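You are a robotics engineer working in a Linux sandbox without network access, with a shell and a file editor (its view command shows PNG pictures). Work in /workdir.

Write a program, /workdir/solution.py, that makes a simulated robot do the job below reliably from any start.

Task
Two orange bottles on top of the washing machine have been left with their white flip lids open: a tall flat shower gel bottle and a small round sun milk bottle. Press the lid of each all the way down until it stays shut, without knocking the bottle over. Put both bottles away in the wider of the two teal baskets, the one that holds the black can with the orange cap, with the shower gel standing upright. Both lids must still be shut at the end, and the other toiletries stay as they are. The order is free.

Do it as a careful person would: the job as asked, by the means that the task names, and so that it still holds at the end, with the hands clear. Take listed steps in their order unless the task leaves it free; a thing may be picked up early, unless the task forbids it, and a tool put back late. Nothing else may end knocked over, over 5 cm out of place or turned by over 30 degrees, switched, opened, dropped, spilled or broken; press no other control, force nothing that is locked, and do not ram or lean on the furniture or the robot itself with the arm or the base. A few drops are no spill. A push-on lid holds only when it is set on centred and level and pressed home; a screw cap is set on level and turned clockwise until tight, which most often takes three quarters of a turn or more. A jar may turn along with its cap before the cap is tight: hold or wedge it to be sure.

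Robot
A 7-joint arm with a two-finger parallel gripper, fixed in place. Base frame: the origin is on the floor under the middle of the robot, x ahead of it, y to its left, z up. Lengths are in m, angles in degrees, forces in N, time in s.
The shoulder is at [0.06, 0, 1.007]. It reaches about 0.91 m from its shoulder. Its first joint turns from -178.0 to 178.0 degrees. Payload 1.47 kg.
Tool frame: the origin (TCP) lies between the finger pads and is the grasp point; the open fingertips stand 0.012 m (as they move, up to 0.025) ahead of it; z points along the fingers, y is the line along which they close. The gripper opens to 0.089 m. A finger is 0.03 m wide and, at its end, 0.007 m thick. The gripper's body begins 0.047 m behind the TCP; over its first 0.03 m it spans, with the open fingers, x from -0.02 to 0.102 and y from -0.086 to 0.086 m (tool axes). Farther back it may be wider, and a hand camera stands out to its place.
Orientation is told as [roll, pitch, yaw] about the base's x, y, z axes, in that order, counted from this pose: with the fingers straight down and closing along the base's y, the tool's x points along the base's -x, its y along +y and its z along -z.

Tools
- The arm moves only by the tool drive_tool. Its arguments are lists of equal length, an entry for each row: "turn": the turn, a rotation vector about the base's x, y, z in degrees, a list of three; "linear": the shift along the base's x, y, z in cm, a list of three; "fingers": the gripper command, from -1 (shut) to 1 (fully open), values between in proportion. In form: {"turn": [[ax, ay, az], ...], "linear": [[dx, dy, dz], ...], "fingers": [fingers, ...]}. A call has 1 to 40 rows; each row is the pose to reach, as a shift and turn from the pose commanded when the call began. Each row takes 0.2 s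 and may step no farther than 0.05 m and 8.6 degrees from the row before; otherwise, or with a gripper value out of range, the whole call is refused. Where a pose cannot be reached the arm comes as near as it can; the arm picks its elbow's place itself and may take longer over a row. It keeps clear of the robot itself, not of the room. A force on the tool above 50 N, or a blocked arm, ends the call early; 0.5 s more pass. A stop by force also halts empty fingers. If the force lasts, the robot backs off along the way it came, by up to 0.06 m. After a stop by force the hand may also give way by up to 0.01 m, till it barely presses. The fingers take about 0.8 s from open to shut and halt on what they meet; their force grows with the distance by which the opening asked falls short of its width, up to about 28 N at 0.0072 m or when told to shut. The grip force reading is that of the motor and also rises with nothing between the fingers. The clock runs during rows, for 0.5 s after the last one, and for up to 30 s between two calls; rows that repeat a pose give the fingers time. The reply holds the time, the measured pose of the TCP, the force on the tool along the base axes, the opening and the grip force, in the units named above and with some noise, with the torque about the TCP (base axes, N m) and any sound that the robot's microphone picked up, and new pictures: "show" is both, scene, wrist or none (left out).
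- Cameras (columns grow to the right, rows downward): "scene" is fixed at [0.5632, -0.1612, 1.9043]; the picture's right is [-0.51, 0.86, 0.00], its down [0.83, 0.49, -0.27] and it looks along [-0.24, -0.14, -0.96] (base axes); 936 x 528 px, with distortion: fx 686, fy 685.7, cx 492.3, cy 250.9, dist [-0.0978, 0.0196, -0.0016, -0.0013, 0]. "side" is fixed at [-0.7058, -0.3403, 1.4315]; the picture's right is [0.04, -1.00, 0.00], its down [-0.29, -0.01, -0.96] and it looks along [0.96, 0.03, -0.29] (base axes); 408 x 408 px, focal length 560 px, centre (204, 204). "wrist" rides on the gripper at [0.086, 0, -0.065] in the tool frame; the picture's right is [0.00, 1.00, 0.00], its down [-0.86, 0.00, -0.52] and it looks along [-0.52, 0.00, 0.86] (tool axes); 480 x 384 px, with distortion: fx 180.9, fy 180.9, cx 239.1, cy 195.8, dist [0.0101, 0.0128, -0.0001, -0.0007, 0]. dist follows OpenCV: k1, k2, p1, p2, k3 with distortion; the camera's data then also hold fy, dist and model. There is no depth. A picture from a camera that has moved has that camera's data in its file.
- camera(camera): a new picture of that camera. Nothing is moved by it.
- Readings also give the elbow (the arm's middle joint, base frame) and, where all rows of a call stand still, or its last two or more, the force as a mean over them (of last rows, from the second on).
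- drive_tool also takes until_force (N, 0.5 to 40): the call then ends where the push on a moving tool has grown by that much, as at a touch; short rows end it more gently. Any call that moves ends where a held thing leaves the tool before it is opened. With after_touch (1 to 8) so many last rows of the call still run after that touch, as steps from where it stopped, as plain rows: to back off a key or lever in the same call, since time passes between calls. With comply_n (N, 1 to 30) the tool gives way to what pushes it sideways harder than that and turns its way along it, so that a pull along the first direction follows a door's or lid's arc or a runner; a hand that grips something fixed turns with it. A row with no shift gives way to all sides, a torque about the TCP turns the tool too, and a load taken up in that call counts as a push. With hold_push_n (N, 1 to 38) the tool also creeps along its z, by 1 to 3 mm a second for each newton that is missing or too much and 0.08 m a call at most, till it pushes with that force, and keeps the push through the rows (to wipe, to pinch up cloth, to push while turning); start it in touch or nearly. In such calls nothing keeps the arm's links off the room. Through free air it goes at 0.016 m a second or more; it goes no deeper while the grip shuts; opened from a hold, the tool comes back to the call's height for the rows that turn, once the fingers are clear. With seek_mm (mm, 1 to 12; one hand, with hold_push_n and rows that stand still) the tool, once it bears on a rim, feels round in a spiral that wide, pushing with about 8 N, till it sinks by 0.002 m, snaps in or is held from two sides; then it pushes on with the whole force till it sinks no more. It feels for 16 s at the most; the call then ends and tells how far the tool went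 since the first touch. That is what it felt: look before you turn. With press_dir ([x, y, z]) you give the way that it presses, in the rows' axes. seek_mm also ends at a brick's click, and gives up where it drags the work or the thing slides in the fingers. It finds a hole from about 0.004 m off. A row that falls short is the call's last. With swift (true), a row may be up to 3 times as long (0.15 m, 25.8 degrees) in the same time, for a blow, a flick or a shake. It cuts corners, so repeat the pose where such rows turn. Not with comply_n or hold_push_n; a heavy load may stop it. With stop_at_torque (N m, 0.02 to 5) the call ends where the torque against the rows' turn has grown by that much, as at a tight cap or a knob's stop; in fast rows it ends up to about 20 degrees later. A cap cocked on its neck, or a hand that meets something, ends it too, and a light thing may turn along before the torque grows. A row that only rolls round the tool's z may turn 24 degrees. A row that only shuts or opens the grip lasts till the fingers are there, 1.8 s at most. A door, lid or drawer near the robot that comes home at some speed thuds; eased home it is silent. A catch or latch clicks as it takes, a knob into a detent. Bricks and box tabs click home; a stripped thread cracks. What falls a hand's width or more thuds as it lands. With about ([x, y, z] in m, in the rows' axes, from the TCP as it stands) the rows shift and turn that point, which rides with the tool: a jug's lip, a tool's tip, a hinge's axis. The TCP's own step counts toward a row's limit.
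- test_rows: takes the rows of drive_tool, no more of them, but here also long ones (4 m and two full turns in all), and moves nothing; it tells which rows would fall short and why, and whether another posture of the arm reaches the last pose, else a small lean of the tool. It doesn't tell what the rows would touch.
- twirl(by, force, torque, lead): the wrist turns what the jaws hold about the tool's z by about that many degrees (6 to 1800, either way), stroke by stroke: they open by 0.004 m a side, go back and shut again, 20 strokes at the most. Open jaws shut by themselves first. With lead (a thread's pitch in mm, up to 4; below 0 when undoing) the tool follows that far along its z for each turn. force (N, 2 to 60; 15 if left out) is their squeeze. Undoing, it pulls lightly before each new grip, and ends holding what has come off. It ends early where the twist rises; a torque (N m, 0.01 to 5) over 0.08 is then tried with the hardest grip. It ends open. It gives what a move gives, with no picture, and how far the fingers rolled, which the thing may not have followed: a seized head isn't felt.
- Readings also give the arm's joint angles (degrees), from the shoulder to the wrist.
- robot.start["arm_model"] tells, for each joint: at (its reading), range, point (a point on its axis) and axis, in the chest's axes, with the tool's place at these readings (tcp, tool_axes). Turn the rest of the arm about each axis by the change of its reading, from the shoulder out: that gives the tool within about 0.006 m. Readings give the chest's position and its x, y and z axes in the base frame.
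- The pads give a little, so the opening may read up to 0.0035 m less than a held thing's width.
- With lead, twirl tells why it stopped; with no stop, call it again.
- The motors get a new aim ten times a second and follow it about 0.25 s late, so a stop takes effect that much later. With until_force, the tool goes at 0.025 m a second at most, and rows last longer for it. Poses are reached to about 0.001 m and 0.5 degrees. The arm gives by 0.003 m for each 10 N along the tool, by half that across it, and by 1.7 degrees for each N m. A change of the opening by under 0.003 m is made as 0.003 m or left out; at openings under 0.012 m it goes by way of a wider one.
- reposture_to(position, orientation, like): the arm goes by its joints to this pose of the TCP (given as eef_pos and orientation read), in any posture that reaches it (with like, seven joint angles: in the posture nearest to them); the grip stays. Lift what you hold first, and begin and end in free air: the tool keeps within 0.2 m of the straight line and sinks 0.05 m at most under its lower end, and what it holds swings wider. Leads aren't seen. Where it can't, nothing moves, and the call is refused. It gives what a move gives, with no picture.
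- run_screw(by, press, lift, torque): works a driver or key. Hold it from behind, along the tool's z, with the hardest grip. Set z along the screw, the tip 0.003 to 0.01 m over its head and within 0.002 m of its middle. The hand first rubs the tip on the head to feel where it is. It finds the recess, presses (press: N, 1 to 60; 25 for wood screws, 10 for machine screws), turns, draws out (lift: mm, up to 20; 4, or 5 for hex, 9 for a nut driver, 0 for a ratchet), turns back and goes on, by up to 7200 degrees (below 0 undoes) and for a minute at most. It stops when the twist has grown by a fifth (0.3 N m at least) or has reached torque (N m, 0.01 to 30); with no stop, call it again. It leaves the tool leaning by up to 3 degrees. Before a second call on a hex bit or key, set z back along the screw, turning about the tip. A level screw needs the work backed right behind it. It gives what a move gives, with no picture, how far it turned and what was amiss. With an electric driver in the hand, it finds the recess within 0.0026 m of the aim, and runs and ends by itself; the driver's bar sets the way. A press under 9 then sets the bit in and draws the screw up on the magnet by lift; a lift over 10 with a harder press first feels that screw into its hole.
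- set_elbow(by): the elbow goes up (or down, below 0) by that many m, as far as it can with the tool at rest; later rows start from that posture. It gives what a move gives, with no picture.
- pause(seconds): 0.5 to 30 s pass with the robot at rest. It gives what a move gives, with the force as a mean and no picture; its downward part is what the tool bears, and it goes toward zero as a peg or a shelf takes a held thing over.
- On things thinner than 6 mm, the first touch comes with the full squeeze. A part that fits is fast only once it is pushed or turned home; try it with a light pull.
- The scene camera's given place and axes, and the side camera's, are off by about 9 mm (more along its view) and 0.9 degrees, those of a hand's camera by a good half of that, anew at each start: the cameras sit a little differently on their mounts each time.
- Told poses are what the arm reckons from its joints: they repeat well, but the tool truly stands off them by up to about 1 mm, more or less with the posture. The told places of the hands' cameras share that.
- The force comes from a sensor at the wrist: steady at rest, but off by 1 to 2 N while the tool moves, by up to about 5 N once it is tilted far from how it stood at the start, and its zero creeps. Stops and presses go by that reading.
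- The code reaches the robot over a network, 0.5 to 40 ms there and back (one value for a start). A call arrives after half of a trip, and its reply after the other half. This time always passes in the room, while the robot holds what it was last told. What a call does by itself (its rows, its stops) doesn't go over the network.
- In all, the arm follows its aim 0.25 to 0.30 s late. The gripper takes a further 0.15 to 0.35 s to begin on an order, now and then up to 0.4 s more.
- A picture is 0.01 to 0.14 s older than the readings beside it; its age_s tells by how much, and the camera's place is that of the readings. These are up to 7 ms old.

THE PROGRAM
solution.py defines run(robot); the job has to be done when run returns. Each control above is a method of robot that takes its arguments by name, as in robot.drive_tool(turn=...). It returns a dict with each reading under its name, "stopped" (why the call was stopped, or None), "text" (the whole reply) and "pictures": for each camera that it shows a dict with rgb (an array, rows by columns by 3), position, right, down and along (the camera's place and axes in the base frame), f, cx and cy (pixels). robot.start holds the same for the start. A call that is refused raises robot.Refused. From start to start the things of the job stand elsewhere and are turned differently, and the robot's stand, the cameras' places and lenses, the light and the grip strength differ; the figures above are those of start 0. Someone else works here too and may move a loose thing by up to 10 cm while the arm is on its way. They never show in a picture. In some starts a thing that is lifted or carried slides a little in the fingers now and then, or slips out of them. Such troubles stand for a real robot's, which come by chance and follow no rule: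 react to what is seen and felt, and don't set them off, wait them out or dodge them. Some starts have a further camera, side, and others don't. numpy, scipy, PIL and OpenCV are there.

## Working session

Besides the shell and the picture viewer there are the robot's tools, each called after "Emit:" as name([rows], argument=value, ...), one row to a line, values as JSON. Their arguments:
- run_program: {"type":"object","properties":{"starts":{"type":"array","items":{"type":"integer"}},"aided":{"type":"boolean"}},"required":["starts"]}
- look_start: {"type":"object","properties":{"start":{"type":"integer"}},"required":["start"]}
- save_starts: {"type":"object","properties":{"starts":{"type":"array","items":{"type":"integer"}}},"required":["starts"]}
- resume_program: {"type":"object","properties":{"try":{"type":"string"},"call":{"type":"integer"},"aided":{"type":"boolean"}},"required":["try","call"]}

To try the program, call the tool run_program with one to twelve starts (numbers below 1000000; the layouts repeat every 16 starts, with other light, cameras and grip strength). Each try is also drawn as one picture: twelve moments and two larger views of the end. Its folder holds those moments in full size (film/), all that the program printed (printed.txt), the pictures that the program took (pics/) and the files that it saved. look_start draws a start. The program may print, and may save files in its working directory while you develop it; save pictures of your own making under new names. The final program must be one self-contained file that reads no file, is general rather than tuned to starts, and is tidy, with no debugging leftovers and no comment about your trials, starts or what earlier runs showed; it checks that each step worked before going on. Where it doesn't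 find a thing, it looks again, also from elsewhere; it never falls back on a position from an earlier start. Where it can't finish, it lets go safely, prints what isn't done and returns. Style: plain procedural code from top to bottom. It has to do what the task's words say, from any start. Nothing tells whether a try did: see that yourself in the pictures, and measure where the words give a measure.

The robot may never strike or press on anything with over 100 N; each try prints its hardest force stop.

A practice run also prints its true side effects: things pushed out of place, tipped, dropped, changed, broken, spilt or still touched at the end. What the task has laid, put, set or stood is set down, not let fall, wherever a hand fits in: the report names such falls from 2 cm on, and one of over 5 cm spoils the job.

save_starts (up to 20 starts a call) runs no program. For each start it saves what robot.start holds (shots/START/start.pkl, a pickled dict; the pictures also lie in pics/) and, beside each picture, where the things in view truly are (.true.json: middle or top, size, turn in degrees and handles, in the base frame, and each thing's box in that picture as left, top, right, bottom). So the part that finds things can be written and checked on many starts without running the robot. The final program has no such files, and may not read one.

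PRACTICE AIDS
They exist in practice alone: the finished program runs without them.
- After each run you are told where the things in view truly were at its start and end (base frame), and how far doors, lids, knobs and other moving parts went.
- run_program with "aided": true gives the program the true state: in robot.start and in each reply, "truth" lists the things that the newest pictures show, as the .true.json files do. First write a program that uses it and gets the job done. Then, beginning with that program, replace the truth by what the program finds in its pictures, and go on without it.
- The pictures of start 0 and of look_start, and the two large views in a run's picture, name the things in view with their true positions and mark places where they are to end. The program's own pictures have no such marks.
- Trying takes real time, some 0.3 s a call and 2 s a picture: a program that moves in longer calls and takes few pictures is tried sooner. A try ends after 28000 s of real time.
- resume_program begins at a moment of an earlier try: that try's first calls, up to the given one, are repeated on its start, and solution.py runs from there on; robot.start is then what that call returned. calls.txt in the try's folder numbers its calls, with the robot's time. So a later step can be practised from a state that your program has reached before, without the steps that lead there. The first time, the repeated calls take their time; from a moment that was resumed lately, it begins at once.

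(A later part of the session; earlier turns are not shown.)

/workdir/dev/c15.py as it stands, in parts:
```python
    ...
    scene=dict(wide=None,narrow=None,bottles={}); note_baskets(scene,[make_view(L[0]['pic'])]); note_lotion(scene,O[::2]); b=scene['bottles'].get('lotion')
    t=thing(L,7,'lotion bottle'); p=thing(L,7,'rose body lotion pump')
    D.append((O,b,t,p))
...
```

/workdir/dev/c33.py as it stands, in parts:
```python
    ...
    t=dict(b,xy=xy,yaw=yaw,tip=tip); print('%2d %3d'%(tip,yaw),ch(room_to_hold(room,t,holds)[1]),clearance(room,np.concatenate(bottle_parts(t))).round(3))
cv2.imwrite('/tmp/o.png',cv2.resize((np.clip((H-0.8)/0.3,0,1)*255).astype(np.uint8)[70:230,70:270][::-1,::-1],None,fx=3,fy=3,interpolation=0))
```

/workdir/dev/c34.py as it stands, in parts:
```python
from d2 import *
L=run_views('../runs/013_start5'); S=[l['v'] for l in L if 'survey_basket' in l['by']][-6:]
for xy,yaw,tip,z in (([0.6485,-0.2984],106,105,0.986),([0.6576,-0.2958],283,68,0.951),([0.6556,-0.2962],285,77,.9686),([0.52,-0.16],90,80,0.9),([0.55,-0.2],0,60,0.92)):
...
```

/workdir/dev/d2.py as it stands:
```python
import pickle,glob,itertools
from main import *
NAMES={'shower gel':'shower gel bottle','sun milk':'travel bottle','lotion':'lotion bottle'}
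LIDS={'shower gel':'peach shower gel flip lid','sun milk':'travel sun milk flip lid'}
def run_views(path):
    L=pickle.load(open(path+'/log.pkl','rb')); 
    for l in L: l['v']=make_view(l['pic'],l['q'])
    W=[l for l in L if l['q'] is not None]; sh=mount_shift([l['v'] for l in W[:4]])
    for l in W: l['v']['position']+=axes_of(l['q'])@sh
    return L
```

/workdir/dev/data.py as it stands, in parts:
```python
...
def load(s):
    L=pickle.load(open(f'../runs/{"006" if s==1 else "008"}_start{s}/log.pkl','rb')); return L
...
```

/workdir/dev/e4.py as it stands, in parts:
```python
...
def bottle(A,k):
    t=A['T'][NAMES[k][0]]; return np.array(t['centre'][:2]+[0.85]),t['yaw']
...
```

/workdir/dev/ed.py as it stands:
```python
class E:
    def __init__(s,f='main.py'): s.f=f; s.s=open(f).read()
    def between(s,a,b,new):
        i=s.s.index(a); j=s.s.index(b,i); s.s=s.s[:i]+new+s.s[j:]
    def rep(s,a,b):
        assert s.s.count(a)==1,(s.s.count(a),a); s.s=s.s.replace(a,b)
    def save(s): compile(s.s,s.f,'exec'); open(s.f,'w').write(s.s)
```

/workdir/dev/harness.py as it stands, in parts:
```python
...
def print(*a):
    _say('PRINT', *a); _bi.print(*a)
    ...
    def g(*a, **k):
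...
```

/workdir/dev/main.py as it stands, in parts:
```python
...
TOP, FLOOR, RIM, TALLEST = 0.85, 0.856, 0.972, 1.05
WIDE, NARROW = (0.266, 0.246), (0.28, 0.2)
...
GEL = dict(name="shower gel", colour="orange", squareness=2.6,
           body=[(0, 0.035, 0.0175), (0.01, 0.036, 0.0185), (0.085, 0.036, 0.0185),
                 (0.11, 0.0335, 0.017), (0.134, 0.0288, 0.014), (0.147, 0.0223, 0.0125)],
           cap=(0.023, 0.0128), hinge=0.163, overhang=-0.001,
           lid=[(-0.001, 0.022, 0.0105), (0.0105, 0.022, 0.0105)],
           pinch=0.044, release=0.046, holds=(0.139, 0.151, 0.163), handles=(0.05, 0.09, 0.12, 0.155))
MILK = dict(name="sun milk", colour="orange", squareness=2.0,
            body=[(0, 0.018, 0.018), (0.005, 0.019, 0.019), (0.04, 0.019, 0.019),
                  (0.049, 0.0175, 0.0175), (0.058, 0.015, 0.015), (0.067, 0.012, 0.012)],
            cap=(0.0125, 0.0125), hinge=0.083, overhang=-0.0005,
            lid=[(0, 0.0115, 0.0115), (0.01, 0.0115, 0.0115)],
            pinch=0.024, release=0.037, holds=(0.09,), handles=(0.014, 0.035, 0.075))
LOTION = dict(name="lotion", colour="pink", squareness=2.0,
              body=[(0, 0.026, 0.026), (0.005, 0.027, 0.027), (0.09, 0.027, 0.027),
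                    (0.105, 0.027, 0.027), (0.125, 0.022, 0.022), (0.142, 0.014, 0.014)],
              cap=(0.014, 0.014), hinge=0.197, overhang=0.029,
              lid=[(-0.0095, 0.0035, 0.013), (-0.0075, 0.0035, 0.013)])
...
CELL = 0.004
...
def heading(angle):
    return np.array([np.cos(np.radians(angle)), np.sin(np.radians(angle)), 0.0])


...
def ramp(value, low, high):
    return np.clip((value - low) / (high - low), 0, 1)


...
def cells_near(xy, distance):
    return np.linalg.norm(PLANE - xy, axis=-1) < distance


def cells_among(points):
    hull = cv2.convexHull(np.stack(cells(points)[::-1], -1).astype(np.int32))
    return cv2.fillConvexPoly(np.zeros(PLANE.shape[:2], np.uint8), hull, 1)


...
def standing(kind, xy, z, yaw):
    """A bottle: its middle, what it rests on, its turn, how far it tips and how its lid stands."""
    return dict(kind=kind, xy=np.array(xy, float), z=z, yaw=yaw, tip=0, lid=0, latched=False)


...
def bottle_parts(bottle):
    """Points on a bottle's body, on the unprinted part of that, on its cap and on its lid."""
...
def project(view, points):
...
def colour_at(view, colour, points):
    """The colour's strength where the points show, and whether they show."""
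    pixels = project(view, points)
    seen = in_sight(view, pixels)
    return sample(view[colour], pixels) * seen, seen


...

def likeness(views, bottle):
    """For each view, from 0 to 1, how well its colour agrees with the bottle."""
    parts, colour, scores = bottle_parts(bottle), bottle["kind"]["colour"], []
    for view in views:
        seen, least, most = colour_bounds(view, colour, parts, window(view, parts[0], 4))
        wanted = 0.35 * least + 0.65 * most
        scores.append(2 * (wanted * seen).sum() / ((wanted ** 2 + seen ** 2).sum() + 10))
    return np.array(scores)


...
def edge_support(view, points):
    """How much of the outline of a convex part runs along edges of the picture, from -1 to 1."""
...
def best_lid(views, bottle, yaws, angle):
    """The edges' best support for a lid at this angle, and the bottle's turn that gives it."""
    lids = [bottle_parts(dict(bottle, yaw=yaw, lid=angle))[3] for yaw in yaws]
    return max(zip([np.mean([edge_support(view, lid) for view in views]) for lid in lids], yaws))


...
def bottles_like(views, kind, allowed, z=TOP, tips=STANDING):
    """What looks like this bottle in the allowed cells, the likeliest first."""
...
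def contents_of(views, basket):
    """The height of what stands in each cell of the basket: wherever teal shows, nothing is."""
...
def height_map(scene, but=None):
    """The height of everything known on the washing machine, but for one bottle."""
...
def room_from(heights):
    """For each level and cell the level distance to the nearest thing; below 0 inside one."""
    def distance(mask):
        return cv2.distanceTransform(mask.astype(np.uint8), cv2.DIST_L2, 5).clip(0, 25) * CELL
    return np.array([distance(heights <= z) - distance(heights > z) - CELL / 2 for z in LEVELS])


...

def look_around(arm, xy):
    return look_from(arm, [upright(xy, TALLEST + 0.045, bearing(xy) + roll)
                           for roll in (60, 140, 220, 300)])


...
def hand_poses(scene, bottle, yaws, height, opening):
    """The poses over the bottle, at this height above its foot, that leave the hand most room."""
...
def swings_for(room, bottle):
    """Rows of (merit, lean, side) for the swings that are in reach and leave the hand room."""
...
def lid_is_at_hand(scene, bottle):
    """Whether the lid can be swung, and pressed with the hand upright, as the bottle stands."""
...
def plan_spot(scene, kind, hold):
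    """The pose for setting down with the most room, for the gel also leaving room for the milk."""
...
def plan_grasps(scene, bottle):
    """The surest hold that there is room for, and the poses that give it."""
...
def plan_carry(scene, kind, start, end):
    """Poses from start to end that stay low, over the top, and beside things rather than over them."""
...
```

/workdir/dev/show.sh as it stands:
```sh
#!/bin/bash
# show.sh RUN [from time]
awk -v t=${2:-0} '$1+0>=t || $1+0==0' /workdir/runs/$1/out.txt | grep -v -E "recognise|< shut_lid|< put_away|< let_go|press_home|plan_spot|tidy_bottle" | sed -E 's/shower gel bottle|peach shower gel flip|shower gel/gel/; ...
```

```bash
cd /workdir/runs; for s in 19 20 21; do echo == $s; ../dev/show.sh 014_start$s | sed -n '/DROP/,$p' | grep -v -E "feel_lid|way \[" | head -40; done
```

```text
== 19
 508.0 DROP milk 17 [ 0.4 -0.2 1.102]
 509.4 TRUTH moved milk [0.4, -0.201, 1.05] -> [0.432, -0.198, 0.897] 23.0 0
 511.9 PRINT Trouble with the milk: it slipped out of the fingers.
 527.5 < find_bottle <milk [ 0.4319 -0.1979] yaw 18 lid 0 tip 0 z 0.856 like 0.77 ERR [-0.1 0.1] yaw -5 tilt 0> cpu 13
 527.5 PRINT Trouble with the milk: there is no room for the hand above it.
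 554.6 < find_bottle <milk [ 0.432 -0.1979] yaw 18 lid 0 tip 0 z 0.856 like 0.78 ERR [-0. 0.1] yaw -5 tilt 0> 
 554.6 PRINT Trouble with the milk: there is no room for the hand above it.
 571.4 < find_bottle <milk [ 0.4321 -0.1979] yaw 18 lid 0 tip 0 z 0.856 like 0.78 ERR [0.1 0.1] yaw -5 tilt 0> cpu 14
 571.4 PRINT Trouble with the milk: there is no room for the hand above it.
 599.0 < find_bottle <milk [ 0.4321 -0.1981] yaw 18 lid 0 tip 0 z 0.856 like 0.78 ERR [ 0.1 -0.1] yaw -5 tilt 0> 
 599.0 PRINT Trouble with the milk: there is no room for the hand above it.
 615.5 < find_bottle <milk [ 0.4319 -0.198 ] yaw 18 lid 0 tip 0 z 0.856 like 0.80 ERR [-0.1 0. ] yaw -5 tilt 0> 
 615.5 PRINT Trouble with the milk: there is no room for the hand above it.
 631.9 < find_bottle <milk [ 0.432 -0.1981] yaw 18 lid 0 tip 0 z 0.856 like 0.78 ERR [ 0. -0.1] yaw -5 tilt 0> 
 631.9 PRINT Trouble with the milk: there is no room for the hand above it.
 648.3 < find_bottle <milk [ 0.4319 -0.1981] yaw 18 lid 0 tip 0 z 0.856 like 0.78 ERR [-0.1 -0.1] yaw -5 tilt 0> 
 648.3 PRINT Trouble with the milk: there is no room for the hand above it.
 664.7 < find_bottle <milk [ 0.432 -0.198] yaw 18 lid 0 tip 0 z 0.856 like 0.78 ERR [ 0. -0.] yaw -5 tilt 0> 
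 664.7 PRINT Trouble with the milk: there is no room for the hand above it.
 681.5 < find_bottle <milk [ 0.4321 -0.198 ] yaw 18 lid 0 tip 0 z 0.856 like 0.78 ERR [0.1 0. ] yaw -5 tilt 0> 
 681.5 PRINT Trouble with the milk: there is no room for the hand above it.
 697.8 < find_bottle <milk [ 0.4319 -0.198 ] yaw 18 lid 0 tip 0 z 0.856 like 0.79 ERR [-0.1 -0. ] yaw -5 tilt 0> 
 697.8 PRINT Trouble with the milk: there is no room for the hand above it.
 714.3 < find_bottle <milk [ 0.4319 -0.1982] yaw 18 lid 0 tip 0 z 0.856 like 0.79 ERR [-0.1 -0.2] yaw -5 tilt 0> 
 714.3 PRINT Trouble with the milk: there is no room for the hand above it.
 720.0 PRINT Not done: the gel is not shut and put away.
 720.0 PRINT Not done: the milk is not shut and put away.
 720.0 END joints [109.6 47. 56.7 144.1 157.2 114. 163.8]
== 20
 262.8 DROP milk 23 [ 0.544 -0.122 1.112]
 264.1 TRUTH moved milk [0.543, -0.119, 1.062] -> [0.547, -0.098, 0.897] 166.0 0
 264.1 call drive_tool ['heard: thud'] [0.5509, -0.0845, 1.1117] [0.6, -0.6, -0.6] 0.0357
 266.6 PRINT Trouble with the milk: it slipped out of the fingers.
 281.6 < find_bottle <milk [ 0.5463 -0.0972] yaw 225 lid 100 tip 0 z 0.856 like 0.74 ERR [-0.7 0.8] yaw 59 tilt 0> 
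 281.6 PRINT Trouble with the milk: it is where the hand cannot take it.
 322.2 < find_bottle <milk [ 0.5469 -0.0978] yaw 225 lid 0 tip 0 z 0.856 like 0.83 ERR [-0.1 0.2] yaw 59 tilt 0> 
 322.2 PRINT Trouble with the milk: there is no room for the hand above it.
 359.2 < find_bottle <milk [ 0.5469 -0.0978] yaw 225 lid 0 tip 0 z 0.856 like 0.83 ERR [-0.1 0.2] yaw 59 tilt 0> 
 359.2 PRINT Trouble with the milk: there is no room for the hand above it.
 395.8 < find_bottle <milk [ 0.5469 -0.0978] yaw 225 lid 0 tip 0 z 0.856 like 0.83 ERR [-0.1 0.2] yaw 59 tilt 0> 
 395.8 PRINT Trouble with the milk: there is no room for the hand above it.
 433.1 < find_bottle <milk [ 0.547 -0.0978] yaw 225 lid 0 tip 0 z 0.856 like 0.83 ERR [-0. 0.2] yaw 59 tilt 0> 
 433.1 PRINT Trouble with the milk: there is no room for the hand above it.
 470.1 < find_bottle <milk [ 0.547 -0.0978] yaw 225 lid 0 tip 0 z 0.856 like 0.83 ERR [0. 0.2] yaw 59 tilt 0> 
 470.1 PRINT Trouble with the milk: there is no room for the hand above it.
 507.2 < find_bottle <milk [ 0.5469 -0.098 ] yaw 225 lid 0 tip 0 z 0.856 like 0.83 ERR [-0.1 0. ] yaw 59 tilt 0> 
 507.2 PRINT Trouble with the milk: there is no room for the hand above it.
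 543.7 < find_bottle <milk [ 0.547 -0.0978] yaw 225 lid 0 tip 0 z 0.856 like 0.83 ERR [-0. 0.2] yaw 59 tilt 0> 
 543.7 PRINT Trouble with the milk: there is no room for the hand above it.
 580.5 < find_bottle <milk [ 0.547 -0.0978] yaw 225 lid 0 tip 0 z 0.856 like 0.83 ERR [0. 0.2] yaw 59 tilt 0> 
 580.5 PRINT Trouble with the milk: there is no room for the hand above it.
 617.4 < find_bottle <milk [ 0.5469 -0.0979] yaw 225 lid 0 tip 0 z 0.856 like 0.83 ERR [-0.1 0.1] yaw 59 tilt 0> 
 617.4 PRINT Trouble with the milk: there is no room for the hand above it.
 654.1 < find_bottle <milk [ 0.547 -0.0978] yaw 225 lid 0 tip 0 z 0.856 like 0.83 ERR [0. 0.2] yaw 59 tilt 0> 
 654.1 PRINT Trouble with the milk: there is no room for the hand above it.
 673.9 PRINT Not done: the milk is not shut and put away.
 673.9 END joints [ 69.5 33. 36.4 127.6 32.6 114.4 149.9]
== 21
 462.8 DROP milk 22 [ 0.484 -0.182 1.142]
 464.1 TRUTH moved milk [0.484, -0.183, 1.093] -> [0.478, -0.162, 0.897] 143.0 0
 464.1 call drive_tool ['heard: thud'] [0.4918, -0.1512, 1.1427] [0.5, -0.3, -0.2] 0.0356
 466.6 PRINT Trouble with the milk: it slipped out of the fingers.
 480.8 < find_bottle <milk [ 0.4778 -0.1624] yaw 777 lid 0 tip 0 z 0.856 like 0.81 ERR [-0.2 -0.4] yaw -86 tilt 0> 
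 508.6 END joints [ 82. 49.9 46. 129. 43.7 120.7 155.2]
```

```bash
cd /workdir/runs; ../dev/show.sh 014_start19 | sed '/cannot take/q' | grep -v feel_lid; echo; grep -E "lotion" 014_start19/out.txt | cut -c1-200; echo; ../dev/show.sh 014_start21 | sed '/DROP/q' | grep -v -E "feel_lid|click|TRUTH lid"; grep plan_spot 014_start21/out.txt
```

```text
 54.7 < find_bottle <gel [ 0.3559 -0.4399] yaw 85 lid 100 tip 0 z 0.85 like 0.89 ERR [-0.1 0.1] yaw -2 tilt 0> 
 75.5 TRUTH lid gel lid 51.8
 85.8 TRUTH lid gel lid 8.7
 92.7 TRUTH lid gel lid 1.1
 93.9 call drive_tool ['heard: click'] [0.3622, -0.439, 1.0486] [0.7, 2.8, 16.4] 0.0
 112.5 way [(357, -439, 1025), (371, -395, 1207), (384, -351, 1213), (398, -307, 1213), (419, -267, 1213), (448, -231, 1227), (477, -195, 1227), (507, -160, 1227), (536, 
 123.0 took 0.0322 0.0337
 125.4 TRUTH moved gel [0.356, -0.44, 0.931] -> [0.396, -0.52, 0.874] 6.0 90
 125.4 call drive_tool stopped in row 9: the held thing left the tool; the commande [] [0.3639, -0.415, 1.1383] [0.1, 0, -0.3] 0.0
 125.4 PRINT Trouble with the gel: it slipped out of the fingers.
 126.8 TRUTH moved gel [0.396, -0.52, 0.874] -> [0.405, -0.52, 0.868] 6.0 91
 161.0 < find_bottle <gel [ 0.4024 -0.4956] yaw 8 lid 0 tip 90 z 0.85 like 0.83 ERR [-2.6 24.4] yaw 2 tilt 91> cpu 9
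 161.0 PRINT Trouble with the gel: it is where the hand cannot take it.

 508.0   TRUTH moved lotion bottle [0.363, -0.313, 0.929] -> [0.367, -0.276, 0.929] 145.0 0

 51.0 < find_bottle <gel [ 0.3192 -0.4789] yaw 178 lid 100 tip 0 z 0.85 like 0.87 ERR [-0.8 -0.9] yaw 4 tilt 0> 
 100.6 way [(320, -479, 1009), (331, -417, 1159), (342, -355, 1159), (352, -292, 1157), (363, -230, 1157), (391, -186, 1157), (454, -183, 1157), (517, -179, 1157), (580, 
 110.2 took 0.0322 0.034
 113.0 TRUTH moved gel [0.32, -0.478, 0.931] -> [0.331, -0.418, 1.1] -175.0 1
 113.0 slide 0.0 0.0 true [-0. 0. 0.001] w 0.034
 118.5 TRUTH moved gel [0.331, -0.418, 1.1] -> [0.58, -0.176, 1.063] -102.0 0
 118.5 slide 0.0 0.0 true [ 0. -0. 0.001] w 0.034
 120.6 TRUTH moved gel [0.58, -0.176, 1.063] -> [0.579, -0.176, 0.961] -102.0 1
 122.6 TRUTH moved gel [0.579, -0.176, 0.961] -> [0.58, -0.177, 0.937] -102.0 0
 122.6 < set_down 0.0005 
 135.8 TRUTH moved lotion bottle [0.401, -0.372, 0.929] -> [0.392, -0.356, 0.929] -168.0 0
 178.4 < find_bottle <milk [ 0.4105 -0.6049] yaw 399 lid 100 tip 0 z 0.85 like 0.82 ERR [-0.5 0.1] yaw 2 tilt 0> 
 178.4 < plan_rearranging ([0.411, -0.605, 0.943, 0, -0, 129.0] [0.364, -0.492, 0.943, 0, -0, 150.0] 0.0245 ([0.411, -0.605, 0.953, 0, 0, 129.0] [0.408, -0.599, 0.953, 0,
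 192.9 took 0.0245 0.0236
 197.7 TRUTH moved milk [0.411, -0.605, 0.891] -> [0.362, -0.49, 0.9] 57.0 4
 200.1 TRUTH moved milk [0.362, -0.49, 0.9] -> [0.362, -0.491, 0.892] 58.0 4
 200.1 < set_down 0.0016 
 201.6 TRUTH moved milk [0.362, -0.491, 0.892] -> [0.36, -0.488, 0.891] 57.0 0
 202.9 < rearrange None 
 248.0 < find_bottle <milk [ 0.36 -0.4878] yaw 777 lid 100 tip 0 z 0.85 like 0.82 ERR [0. 0.2] yaw 0 tilt 0> 
 314.7 PRINT Trouble with the milk: no free place for it shows in the basket.
 336.0 < find_bottle <milk [ 0.36 -0.4887] yaw 777 lid 0 tip 0 z 0.85 like 0.79 ERR [0. 0.3] yaw 0 tilt 0> 
 358.9 PRINT Trouble with the milk: no free place for it shows in the basket.
 380.4 < find_bottle <milk [ 0.3598 -0.4887] yaw 777 lid 0 tip 0 z 0.85 like 0.79 ERR [-0.2 0.3] yaw 0 tilt 0> 
 403.1 PRINT Trouble with the milk: no free place for it shows in the basket.
 424.6 < find_bottle <milk [ 0.3599 -0.4888] yaw 777 lid 0 tip 0 z 0.85 like 0.79 ERR [-0.1 0.2] yaw 0 tilt 0> 
 446.8 way [(359, -490, 1018), (406, -480, 1018), (418, -433, 1047), (431, -386, 1110), (443, -339, 1110), (455, -292, 1110), (467, -246, 1168), (480, -199, 1168), (492, 
 456.3 took 0.0241 0.0232
 462.8 TRUTH moved milk [0.36, -0.489, 0.891] -> [0.484, -0.183, 1.093] 175.0 0
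 462.8 DROP milk 22 [ 0.484 -0.182 1.142]
 100.6   < plan_spot [0.58, -0.176, 0.995, 0.0, 0.0, 261.011] 
 446.8   < plan_spot [0.492, -0.152, 0.946, 0.0, 0.0, 281.025] 
```

```bash
cd /workdir/dev; grep " way " ../runs/014_start19/out.txt | cut -c1-220; cat > c35.py <<'EOF'
from d2 import *
tiles=[]
for p in ['014_start21','014_start19','014_start20','013_start18','013_start5','012_start15']:
    L=run_views('../runs/'+p); V=[l for l in L if 'look_around' in l['by']]
    for i in range(0,min(len(V),12),4):
        vs=[l['v'] for l in V[i:i+4]]; T=V[i+3]['truth']; t=T.get('lotion bottle')
        if not t: print(p,i,'no truth'); continue
        f=bottles_like(vs,LOTION,cells_near(t['centre'][:2],0.1))
        if not f: print(p,i,'none'); continue
        b=f[0]; sc,yaw=best_lid(vs,b,range(0,360,6),0); b['yaw']=yaw
        d=np.subtract(T['rose body lotion pump']['centre'],t['centre'])[:2]
        print(p,round(V[i]['t']),V[i]['q'][:2].round(2),'like %.2f'%b['likeness'],((b['xy']-t['centre'][:2])*1000).round(),'spout %.2f'%sc,(yaw-90+180)%360-180,'true',round(np.degrees(np.arctan2(d[1],d[0]))),t['yaw'])
        if p in('014_start21','014_start19') and i==0:
          for v in vs:
            im=cv2.resize(v['rgb'],None,fx=2,fy=2,interpolation=cv2.INTER_CUBIC)
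            for part in bottle_parts(b):
                h=cv2.convexHull((project(v,part)*2).astype(np.int32)); cv2.polylines(im,[h],True,(0,255,0),1)
            tiles.append(cv2.resize(im,(400,320),interpolation=cv2.INTER_AREA))
cv2.imwrite('/tmp/o.png',np.vstack([np.hstack(tiles[i:i+4]) for i in range(0,len(tiles),4)])[...,::-1])
EOF
python c35.py
```

```text
 112.5   way [(357, -439, 1025), (371, -395, 1207), (384, -351, 1213), (398, -307, 1213), (419, -267, 1213), (448, -231, 1227), (477, -195, 1227), (507, -160, 1227), (536, -124, 1102)]
 492.0   way [(322, -522, 993), (320, -459, 993), (317, -396, 1027), (315, -333, 1110), (327, -275, 1110), (371, -231, 1103), (415, -186, 1103), (460, -141, 1103), (504, -96, 1098)]
014_start21 24 [ 0.33 -0.46] like 0.84 [-0.  2.] spout 0.18 72 true 162 -110.0
014_start21 136 [ 0.41 -0.6 ] like 0.16 [-23. -78.] spout 0.00 -96 true 106 -168.0
014_start21 208 [ 0.36 -0.49] like 0.86 [-2.  2.] spout 0.22 -102 true 106 -168.0
014_start19 24 [ 0.38 -0.44] like 0.85 [ 1. -1.] spout 0.17 -66 true 162 -110.0
014_start19 132 [ 0.36 -0.42] like 0.85 [ 1. -1.] spout 0.26 150 true 162 -110.0
014_start19 147 [ 0.4  -0.52] like 0.76 [3. 3.] spout 0.03 -60 true 162 -110.0
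014_start20 20 [ 0.35 -0.36] like 0.77 [1. 1.] spout 0.22 162 true 162 -110.0
014_start20 150 [ 0.37 -0.51] like 0.64 [1. 5.] spout 0.09 -162 true 162 -110.0
014_start20 272 [ 0.55 -0.09] like 0.16 [-6.  4.] spout 0.00 -96 true 162 -110.0
013_start18 20 [ 0.37 -0.42] like 0.85 [1. 3.] spout 0.12 168 true 162 -110.0
013_start18 146 [ 0.32 -0.5 ] like 0.62 [2. 3.] spout 0.00 -96 true 162 -110.0
013_start18 268 [ 0.34 -0.38] like 0.85 [ 1. -1.] spout 0.16 162 true 162 -110.0
013_start5 22 [ 0.32 -0.46] like 0.85 [1. 2.] spout 0.21 78 true 162 -110.0
013_start5 141 [ 0.41 -0.6 ] like 0.14 [-29. -77.] spout 0.05 -90 true 162 -110.0
013_start5 213 [ 0.36 -0.49] like 0.86 [1. 2.] spout 0.18 162 true 162 -110.0
012_start15 21 [ 0.33 -0.43] like 0.84 [-0.  0.] spout 0.20 162 true 162 -110.0
012_start15 129 [ 0.33 -0.45] like 0.83 [-1.  0.] spout 0.16 -132 true 162 -110.0
012_start15 200 [ 0.35 -0.53] like 0.64 [1. 2.] spout 0.06 -66 true 162 -110.0
```

```bash
cd /workdir/dev; python - <<'EOF'
from ed import E
e=E()
e.rep('''# The lotion is only in the way, and its "lid" is the spout that overhangs it.
''','''# The lotion is only in the way. Its "lid" is its pump, whose thin spout may point any way.
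''')
e.rep('''              cap=(0.014, 0.014), hinge=0.197, overhang=0.029,
              lid=[(-0.0095, 0.0035, 0.013), (-0.0075, 0.0035, 0.013)])
''','''              cap=(0.014, 0.014), hinge=0.187, overhang=0,
              lid=[(0, 0.014, 0.014), (0.01, 0.014, 0.014)])
SPOUT_LENGTH = 0.042
''')
e.rep('''                heights = np.maximum(heights, cells_among(part) * part[:, 2].max())
''','''                heights = np.maximum(heights, cells_among(part) * part[:, 2].max())
        if bottle["kind"] is LOTION:
            heights[cells_near(bottle["xy"], SPOUT_LENGTH)] = TALLEST - 0.005
''')
e.rep('''        if other is LOTION:
            seen["yaw"] = best_lid(views, seen, range(0, 360, 6), 0)[1]
        else:
''','''        if other is MILK:
''')
e.save()
EOF
ls ../shots/0 ../shots/0/pics; cat > c36.py <<'EOF'
from d2 import *; import json, main as m
from scipy import ndimage
L=run_views('../runs/012_start15'); S=[l['v'] for l in L if 'survey_basket' in l['by']][:6]
c0=np.array([0.52,-0.169]); C0=contents_of(S,dict(xy=c0,yaw=4,size=WIDE))
def truth(n):
    T={}
    for f in glob.glob(f'../shots/{n}/pics/*.true.json'):
        d=json.load(open(f)); d=d if isinstance(d,list) else d.get('things',d)
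        for t in d:
            if t['name']=='shower gel bottle' and abs(t['centre'][2]-0.931)>0.002: continue
            T[t['name']]=t
    return T
def scene_of(n):
    T=truth(n); c=np.array(T['big teal basket']['top'][:2]) if 'big teal basket' in T else np.array(T['lotion bottle']['centre'][:2])+[0.157,0.147]
    wide=dict(xy=c,yaw=4,size=WIDE,contents=ndimage.shift(C0,(c-c0)/CELL,order=0))
    sc=dict(wide=wide,narrow=dict(xy=c+[0.075,-0.3],yaw=5,size=NARROW,contents=None),bottles={},stands=[],before={})
    sc['bottles']['lotion']=standing(LOTION,c+[-0.157,-0.147],TOP,0)
    for k in (GEL,MILK):
        t=T[NAMES[k['name']]]; sc['bottles'][k['name']]=dict(standing(k,t['centre'][:2],TOP,t['yaw']),lid=100)
    sc['stands']=[b['xy'] for b in sc['bottles'].values()]
    return sc
if __name__=='__main__':
  for n in range(16):
    sc=scene_of(n); out=[]
    for k in (GEL,MILK):
        b=sc['bottles'][k['name']]; room=room_from(height_map(sc,k)); sw=swings_for(room,b)
        out.append(f"| {'ok' if lid_is_at_hand(sc,b) else 'MOVE'} sw {np.round(max(sw,default=[-1,0,0]),3).tolist()}")
        out.append('press %d'%len(hand_poses(sc,b,b['yaw']+np.array([90,270]),k['hinge']+0.035,0)))
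        b['lid']=0
        try:
            hold,gr=plan_grasps(sc,b); goal=plan_spot(sc,k,hold); g=min(gr,key=lambda p:abs(p[5]-goal[5])); way=plan_carry(sc,k,g,goal)
            z=np.array([q[2]-hold-TOP for q in way]); out.append(f"hold {hold} n{len(gr)} turn {goal[5]-g[5]:.0f} up@{(z>0.04).argmax()} max {z.max():.2f} x{min(q[0] for q in way)-sc['wide']['xy'][0]:.2f}")
            sc['bottles'][k['name']]=dict(b,xy=goal[:2],z=FLOOR,yaw=goal[5])
        except RuntimeError as e: out.append(str(e))
    print(n,'%.3f'%np.linalg.norm(sc['stands'][0]-sc['stands'][1]),*out)
EOF
python c36.py
```

```text
../shots/0:
pics
start.pkl

../shots/0/pics:
000_scene.json
000_scene.png
000_scene.true.json
000_side.json
000_side.png
000_side.true.json
000_wrist.json
000_wrist.png
000_wrist.true.json
0 0.095 | ok sw [0.025, -25.0, 180.0] press 2 there is no room for the hand around it | MOVE sw [-1, 0, 0] press 2 hold 0.09 n8 turn -14 up@1 max 0.17 x-0.28
1 0.104 | ok sw [-0.003, 5.0, 0.0] press 2 hold 0.139 n1 turn 50 up@0 max 0.24 x-0.16 | ok sw [0.018, 0.0, 180.0] press 2 hold 0.09 n15 turn 51 up@6 max 0.16 x-0.25
2 0.150 | ok sw [0.025, -25.0, 180.0] press 2 hold 0.139 n2 turn -65 up@4 max 0.24 x-0.23 | ok sw [0.013, -10.0, 180.0] press 1 hold 0.09 n11 turn 116 up@6 max 0.16 x-0.27
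3 0.127 | ok sw [0.025, -25.0, 180.0] press 2 hold 0.139 n1 turn 178 up@0 max 0.24 x-0.16 | ok sw [0.015, -35.0, 0.0] press 1 hold 0.09 n11 turn 33 up@2 max 0.16 x-0.23
4 0.092 | MOVE sw [-1, 0, 0] press 2 hold 0.163 n2 turn -45 up@0 max 0.16 x-0.24 | ok sw [0.025, -25.0, 180.0] press 2 hold 0.09 n16 turn 42 up@2 max 0.16 x-0.24
5 0.133 | ok sw [0.016, -10.0, 180.0] press 2 hold 0.139 n2 turn -43 up@1 max 0.24 x-0.24 | MOVE sw [-0.001, -55.0, 0.0] press 1 hold 0.09 n1 turn 99 up@5 max 0.16 x-0.25
6 0.088 | MOVE sw [-1, 0, 0] press 2 hold 0.139 n1 turn 192 up@0 max 0.24 x-0.16 | ok sw [0.006, -25.0, 0.0] press 2 hold 0.09 n13 turn 24 up@0 max 0.22 x-0.19
7 0.145 | ok sw [0.025, -25.0, 180.0] press 2 hold 0.139 n1 turn 138 up@1 max 0.22 x-0.22 | ok sw [0.012, -40.0, 0.0] press 1 hold 0.09 n11 turn 28 up@6 max 0.16 x-0.24
8 0.110 | ok sw [0.006, -25.0, 0.0] press 2 hold 0.139 n1 turn 21 up@1 max 0.24 x-0.21 | ok sw [0.006, 0.0, 180.0] press 1 hold 0.09 n11 turn 2 up@7 max 0.22 x-0.24
9 0.144 | ok sw [0.017, -15.0, 180.0] press 1 hold 0.139 n1 turn 82 up@2 max 0.24 x-0.17 | ok sw [0.019, -35.0, 180.0] press 2 hold 0.09 n11 turn -25 up@4 max 0.22 x-0.18
10 0.110 | ok sw [0.015, -15.0, 180.0] press 2 hold 0.139 n1 turn 169 up@1 max 0.24 x-0.18 | ok sw [0.018, -40.0, 180.0] press 1 hold 0.09 n7 turn 164 up@3 max 0.16 x-0.24
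11 0.083 | ok sw [0.025, -25.0, 180.0] press 2 there is no room for the hand around it | ok sw [0.016, 5.0, 0.0] press 1 hold 0.09 n8 turn 182 up@5 max 0.24 x-0.18
12 0.110 | ok sw [0.022, -25.0, 0.0] press 2 hold 0.139 n1 turn 186 up@1 max 0.24 x-0.18 | ok sw [0.019, -5.0, 0.0] press 2 hold 0.09 n12 turn 35 up@1 max 0.22 x-0.19
13 0.120 | ok sw [0.024, -20.0, 180.0] press 2 hold 0.139 n1 turn 182 up@0 max 0.24 x-0.16 | ok sw [0.011, 5.0, 0.0] press 1 hold 0.09 n10 turn 30 up@2 max 0.22 x-0.16
14 0.101 | ok sw [0.014, -25.0, 180.0] press 2 hold 0.139 n1 turn 32 up@0 max 0.24 x-0.16 | ok sw [0.009, -5.0, 180.0] press 1 hold 0.09 n11 turn 2 up@4 max 0.22 x-0.18
15 0.136 | ok sw [0.018, -15.0, 180.0] press 2 hold 0.139 n1 turn 196 up@2 max 0.24 x-0.19 | ok sw [-0.006, -5.0, 180.0] press 1 hold 0.09 n11 turn 22 up@2 max 0.22 x-0.17
```

```bash
cd /workdir/dev; cat > c37.py <<'EOF'
from d2 import *; import main_v2 as v2
tiles=[]
for p in sorted(glob.glob('../runs/01[1-4]*')):
    L=run_views(p); W=[l for l in L if l['q'] is not None][:15]; t=W[-1]['truth']['lotion bottle']
    b=standing(v2.LOTION,np.array(t['centre'][:2])+[0.001,0.001],TOP,0); Y=np.arange(0,360,6)
    S=np.array([[edge_support(l['v'],bottle_parts(dict(b,yaw=y))[3]) for y in Y] for l in W]); d=(Y-90-162+180)%360-180
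    o=[]
    for sl in (slice(0,6),slice(6,10),slice(10,15),slice(0,15)):
        s=S[sl].mean(0); o.append(f"{d[s.argmax()]:4d} {s[abs(d)<15].max():.2f}/{s[abs(d)>25].max():.2f}")
    print(p[-11:],*o,sep=' | ')
    if p[-11:] in ('014_start21','014_start19'):
      for l in W:
        v=l['v']; c=project(v,np.r_[b['xy'],1.04]); M=np.array([[2,0,100-2*c[0]],[0,2,100-2*c[1]]]); im=cv2.warpAffine(v['rgb'],M,(200,200),flags=cv2.INTER_CUBIC)
        h=cv2.convexHull((project(v,bottle_parts(dict(b,yaw=252))[3])@M[:,:2].T+M[:,2]).astype(np.int32)); cv2.circle(im,tuple(h[np.linalg.norm(h[:,0]-100,axis=1).argmax(),0].tolist()),2,(0,255,0),-1); tiles.append(im)
      tiles.append(im*0)
cv2.imwrite('/tmp/o.png',np.vstack([np.hstack(tiles[i:i+8]) for i in range(0,len(tiles),8)])[...,::-1])
EOF
python c37.py
```

```text
011_start15 |    0 0.21/0.14 |    0 0.21/0.15 |    0 0.21/0.13 |    0 0.21/0.08
/011_start5 |  -78 0.10/0.11 |  -84 0.16/0.18 |    0 0.16/0.07 |    0 0.13/0.10
012_start15 |    0 0.22/0.13 |    0 0.20/0.16 |    0 0.22/0.09 |    0 0.21/0.07
/012_start5 |    0 0.15/0.14 |  -84 0.17/0.20 |   12 0.17/0.07 |    0 0.15/0.12
013_start18 |    6 0.29/0.18 |    6 0.11/0.10 |   -6 0.12/0.06 |    0 0.15/0.08
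/013_start5 |  -84 0.13/0.14 |  -84 0.16/0.19 |    0 0.15/0.06 |    0 0.15/0.12
014_start19 | -108 0.13/0.21 |   -6 0.16/0.15 |  -18 0.12/0.12 |    0 0.11/0.10
014_start20 |    0 0.22/0.21 |    0 0.22/0.18 |    0 0.29/0.15 |    0 0.25/0.13
014_start21 |    0 0.17/0.16 |    0 0.16/0.14 |    6 0.14/0.09 |    0 0.15/0.09
```

View /tmp/o.png

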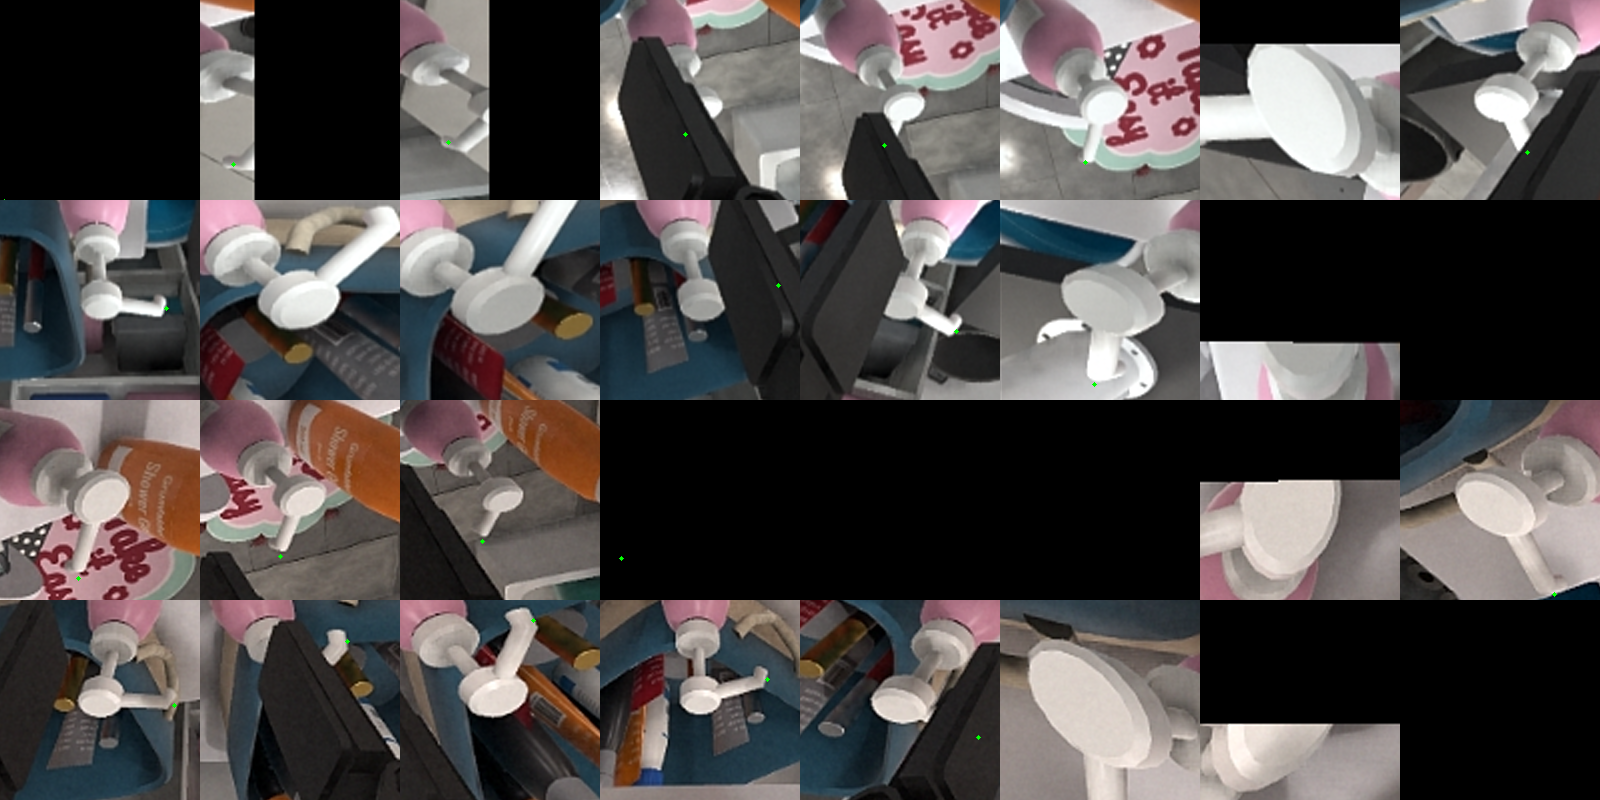

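```bash
cd /workdir/dev; cat > c38.py <<'EOF'
from d2 import *
Y=np.arange(0,360,6); d=(Y-162+180)%360-180
def dark(views,xy):
    pts=np.r_[xy,TOP+0.19]+np.array([np.outer(np.linspace(0.02,0.036,6),heading(y)) for y in Y])
    tot=0;n=0
    for v in views:
        b,seen=colour_at(v,'brightness',pts); ref=np.percentile(v['brightness'][::4,::4],90)
        tot=tot+(ramp(b/ref,0.85,0.35)*seen).sum(1); n=n+seen.sum(1)
    return (tot+1)/(n+3)
for p in sorted(glob.glob('../runs/01[0-4]*')):
    L=run_views(p); W=[l for l in L if l['q'] is not None][:15]; t=W[-1]['truth']['lotion bottle']
    o=[]
    for sl in (slice(0,6),slice(6,10),slice(0,10),slice(0,15)):
        s=dark([l['v'] for l in W[sl]],np.array(t['centre'][:2])+[0.001,0.001]); o.append(f"{d[s.argmin()]:4d} {s[abs(d)<15].min():.2f}/{s[abs(d)>25].min():.2f}")
    print(p[-11:],*o,sep=' | ')
EOF
python c38.py
```

```text
010_start11 |    0 0.12/0.27 |  108 0.07/0.07 |    0 0.07/0.24 |    0 0.07/0.32
010_start13 |    0 0.07/0.10 | -162 0.11/0.07 |    0 0.05/0.07 |    0 0.05/0.07
010_start15 |    6 0.06/0.11 |  -96 0.07/0.07 |    6 0.03/0.05 |    6 0.03/0.04
010_start16 |    0 0.05/0.11 |  -84 0.07/0.07 |    0 0.03/0.06 |    0 0.03/0.07
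010_start17 | -162 0.07/0.05 | -102 0.11/0.05 | -102 0.05/0.03 | -114 0.05/0.04
/010_start5 |  -18 0.07/0.08 |  -78 0.10/0.07 |   -6 0.05/0.11 |   -6 0.04/0.12
/010_start8 |    0 0.05/0.08 |  -96 0.11/0.06 |    0 0.04/0.06 |    0 0.03/0.06
/010_start9 |    0 0.11/0.11 | -162 0.11/0.07 |  168 0.07/0.05 |  168 0.05/0.05
011_start15 |   -6 0.07/0.08 |    6 0.06/0.11 |    6 0.04/0.07 |    6 0.03/0.20
/011_start5 |  -78 0.09/0.07 |    0 0.07/0.09 |    0 0.04/0.17 |    0 0.03/0.11
012_start15 |  -66 0.07/0.07 |    6 0.06/0.11 |    6 0.04/0.06 |    6 0.03/0.22
/012_start5 | -156 0.08/0.07 |    0 0.07/0.09 |    6 0.04/0.18 |    0 0.03/0.12
013_start18 |    0 0.05/0.07 |   66 0.11/0.10 |    0 0.04/0.06 |    0 0.03/0.11
/013_start5 | -156 0.08/0.07 |    0 0.07/0.10 |    0 0.04/0.17 |    0 0.03/0.12
014_start19 |  162 0.09/0.07 |    0 0.07/0.29 |    0 0.04/0.22 |    0 0.03/0.32
014_start20 |    0 0.06/0.17 |    0 0.12/0.17 |    0 0.06/0.28 |    0 0.04/0.24
014_start21 |  -72 0.07/0.07 |   -6 0.07/0.08 |   -6 0.04/0.09 |    0 0.03/0.11
```

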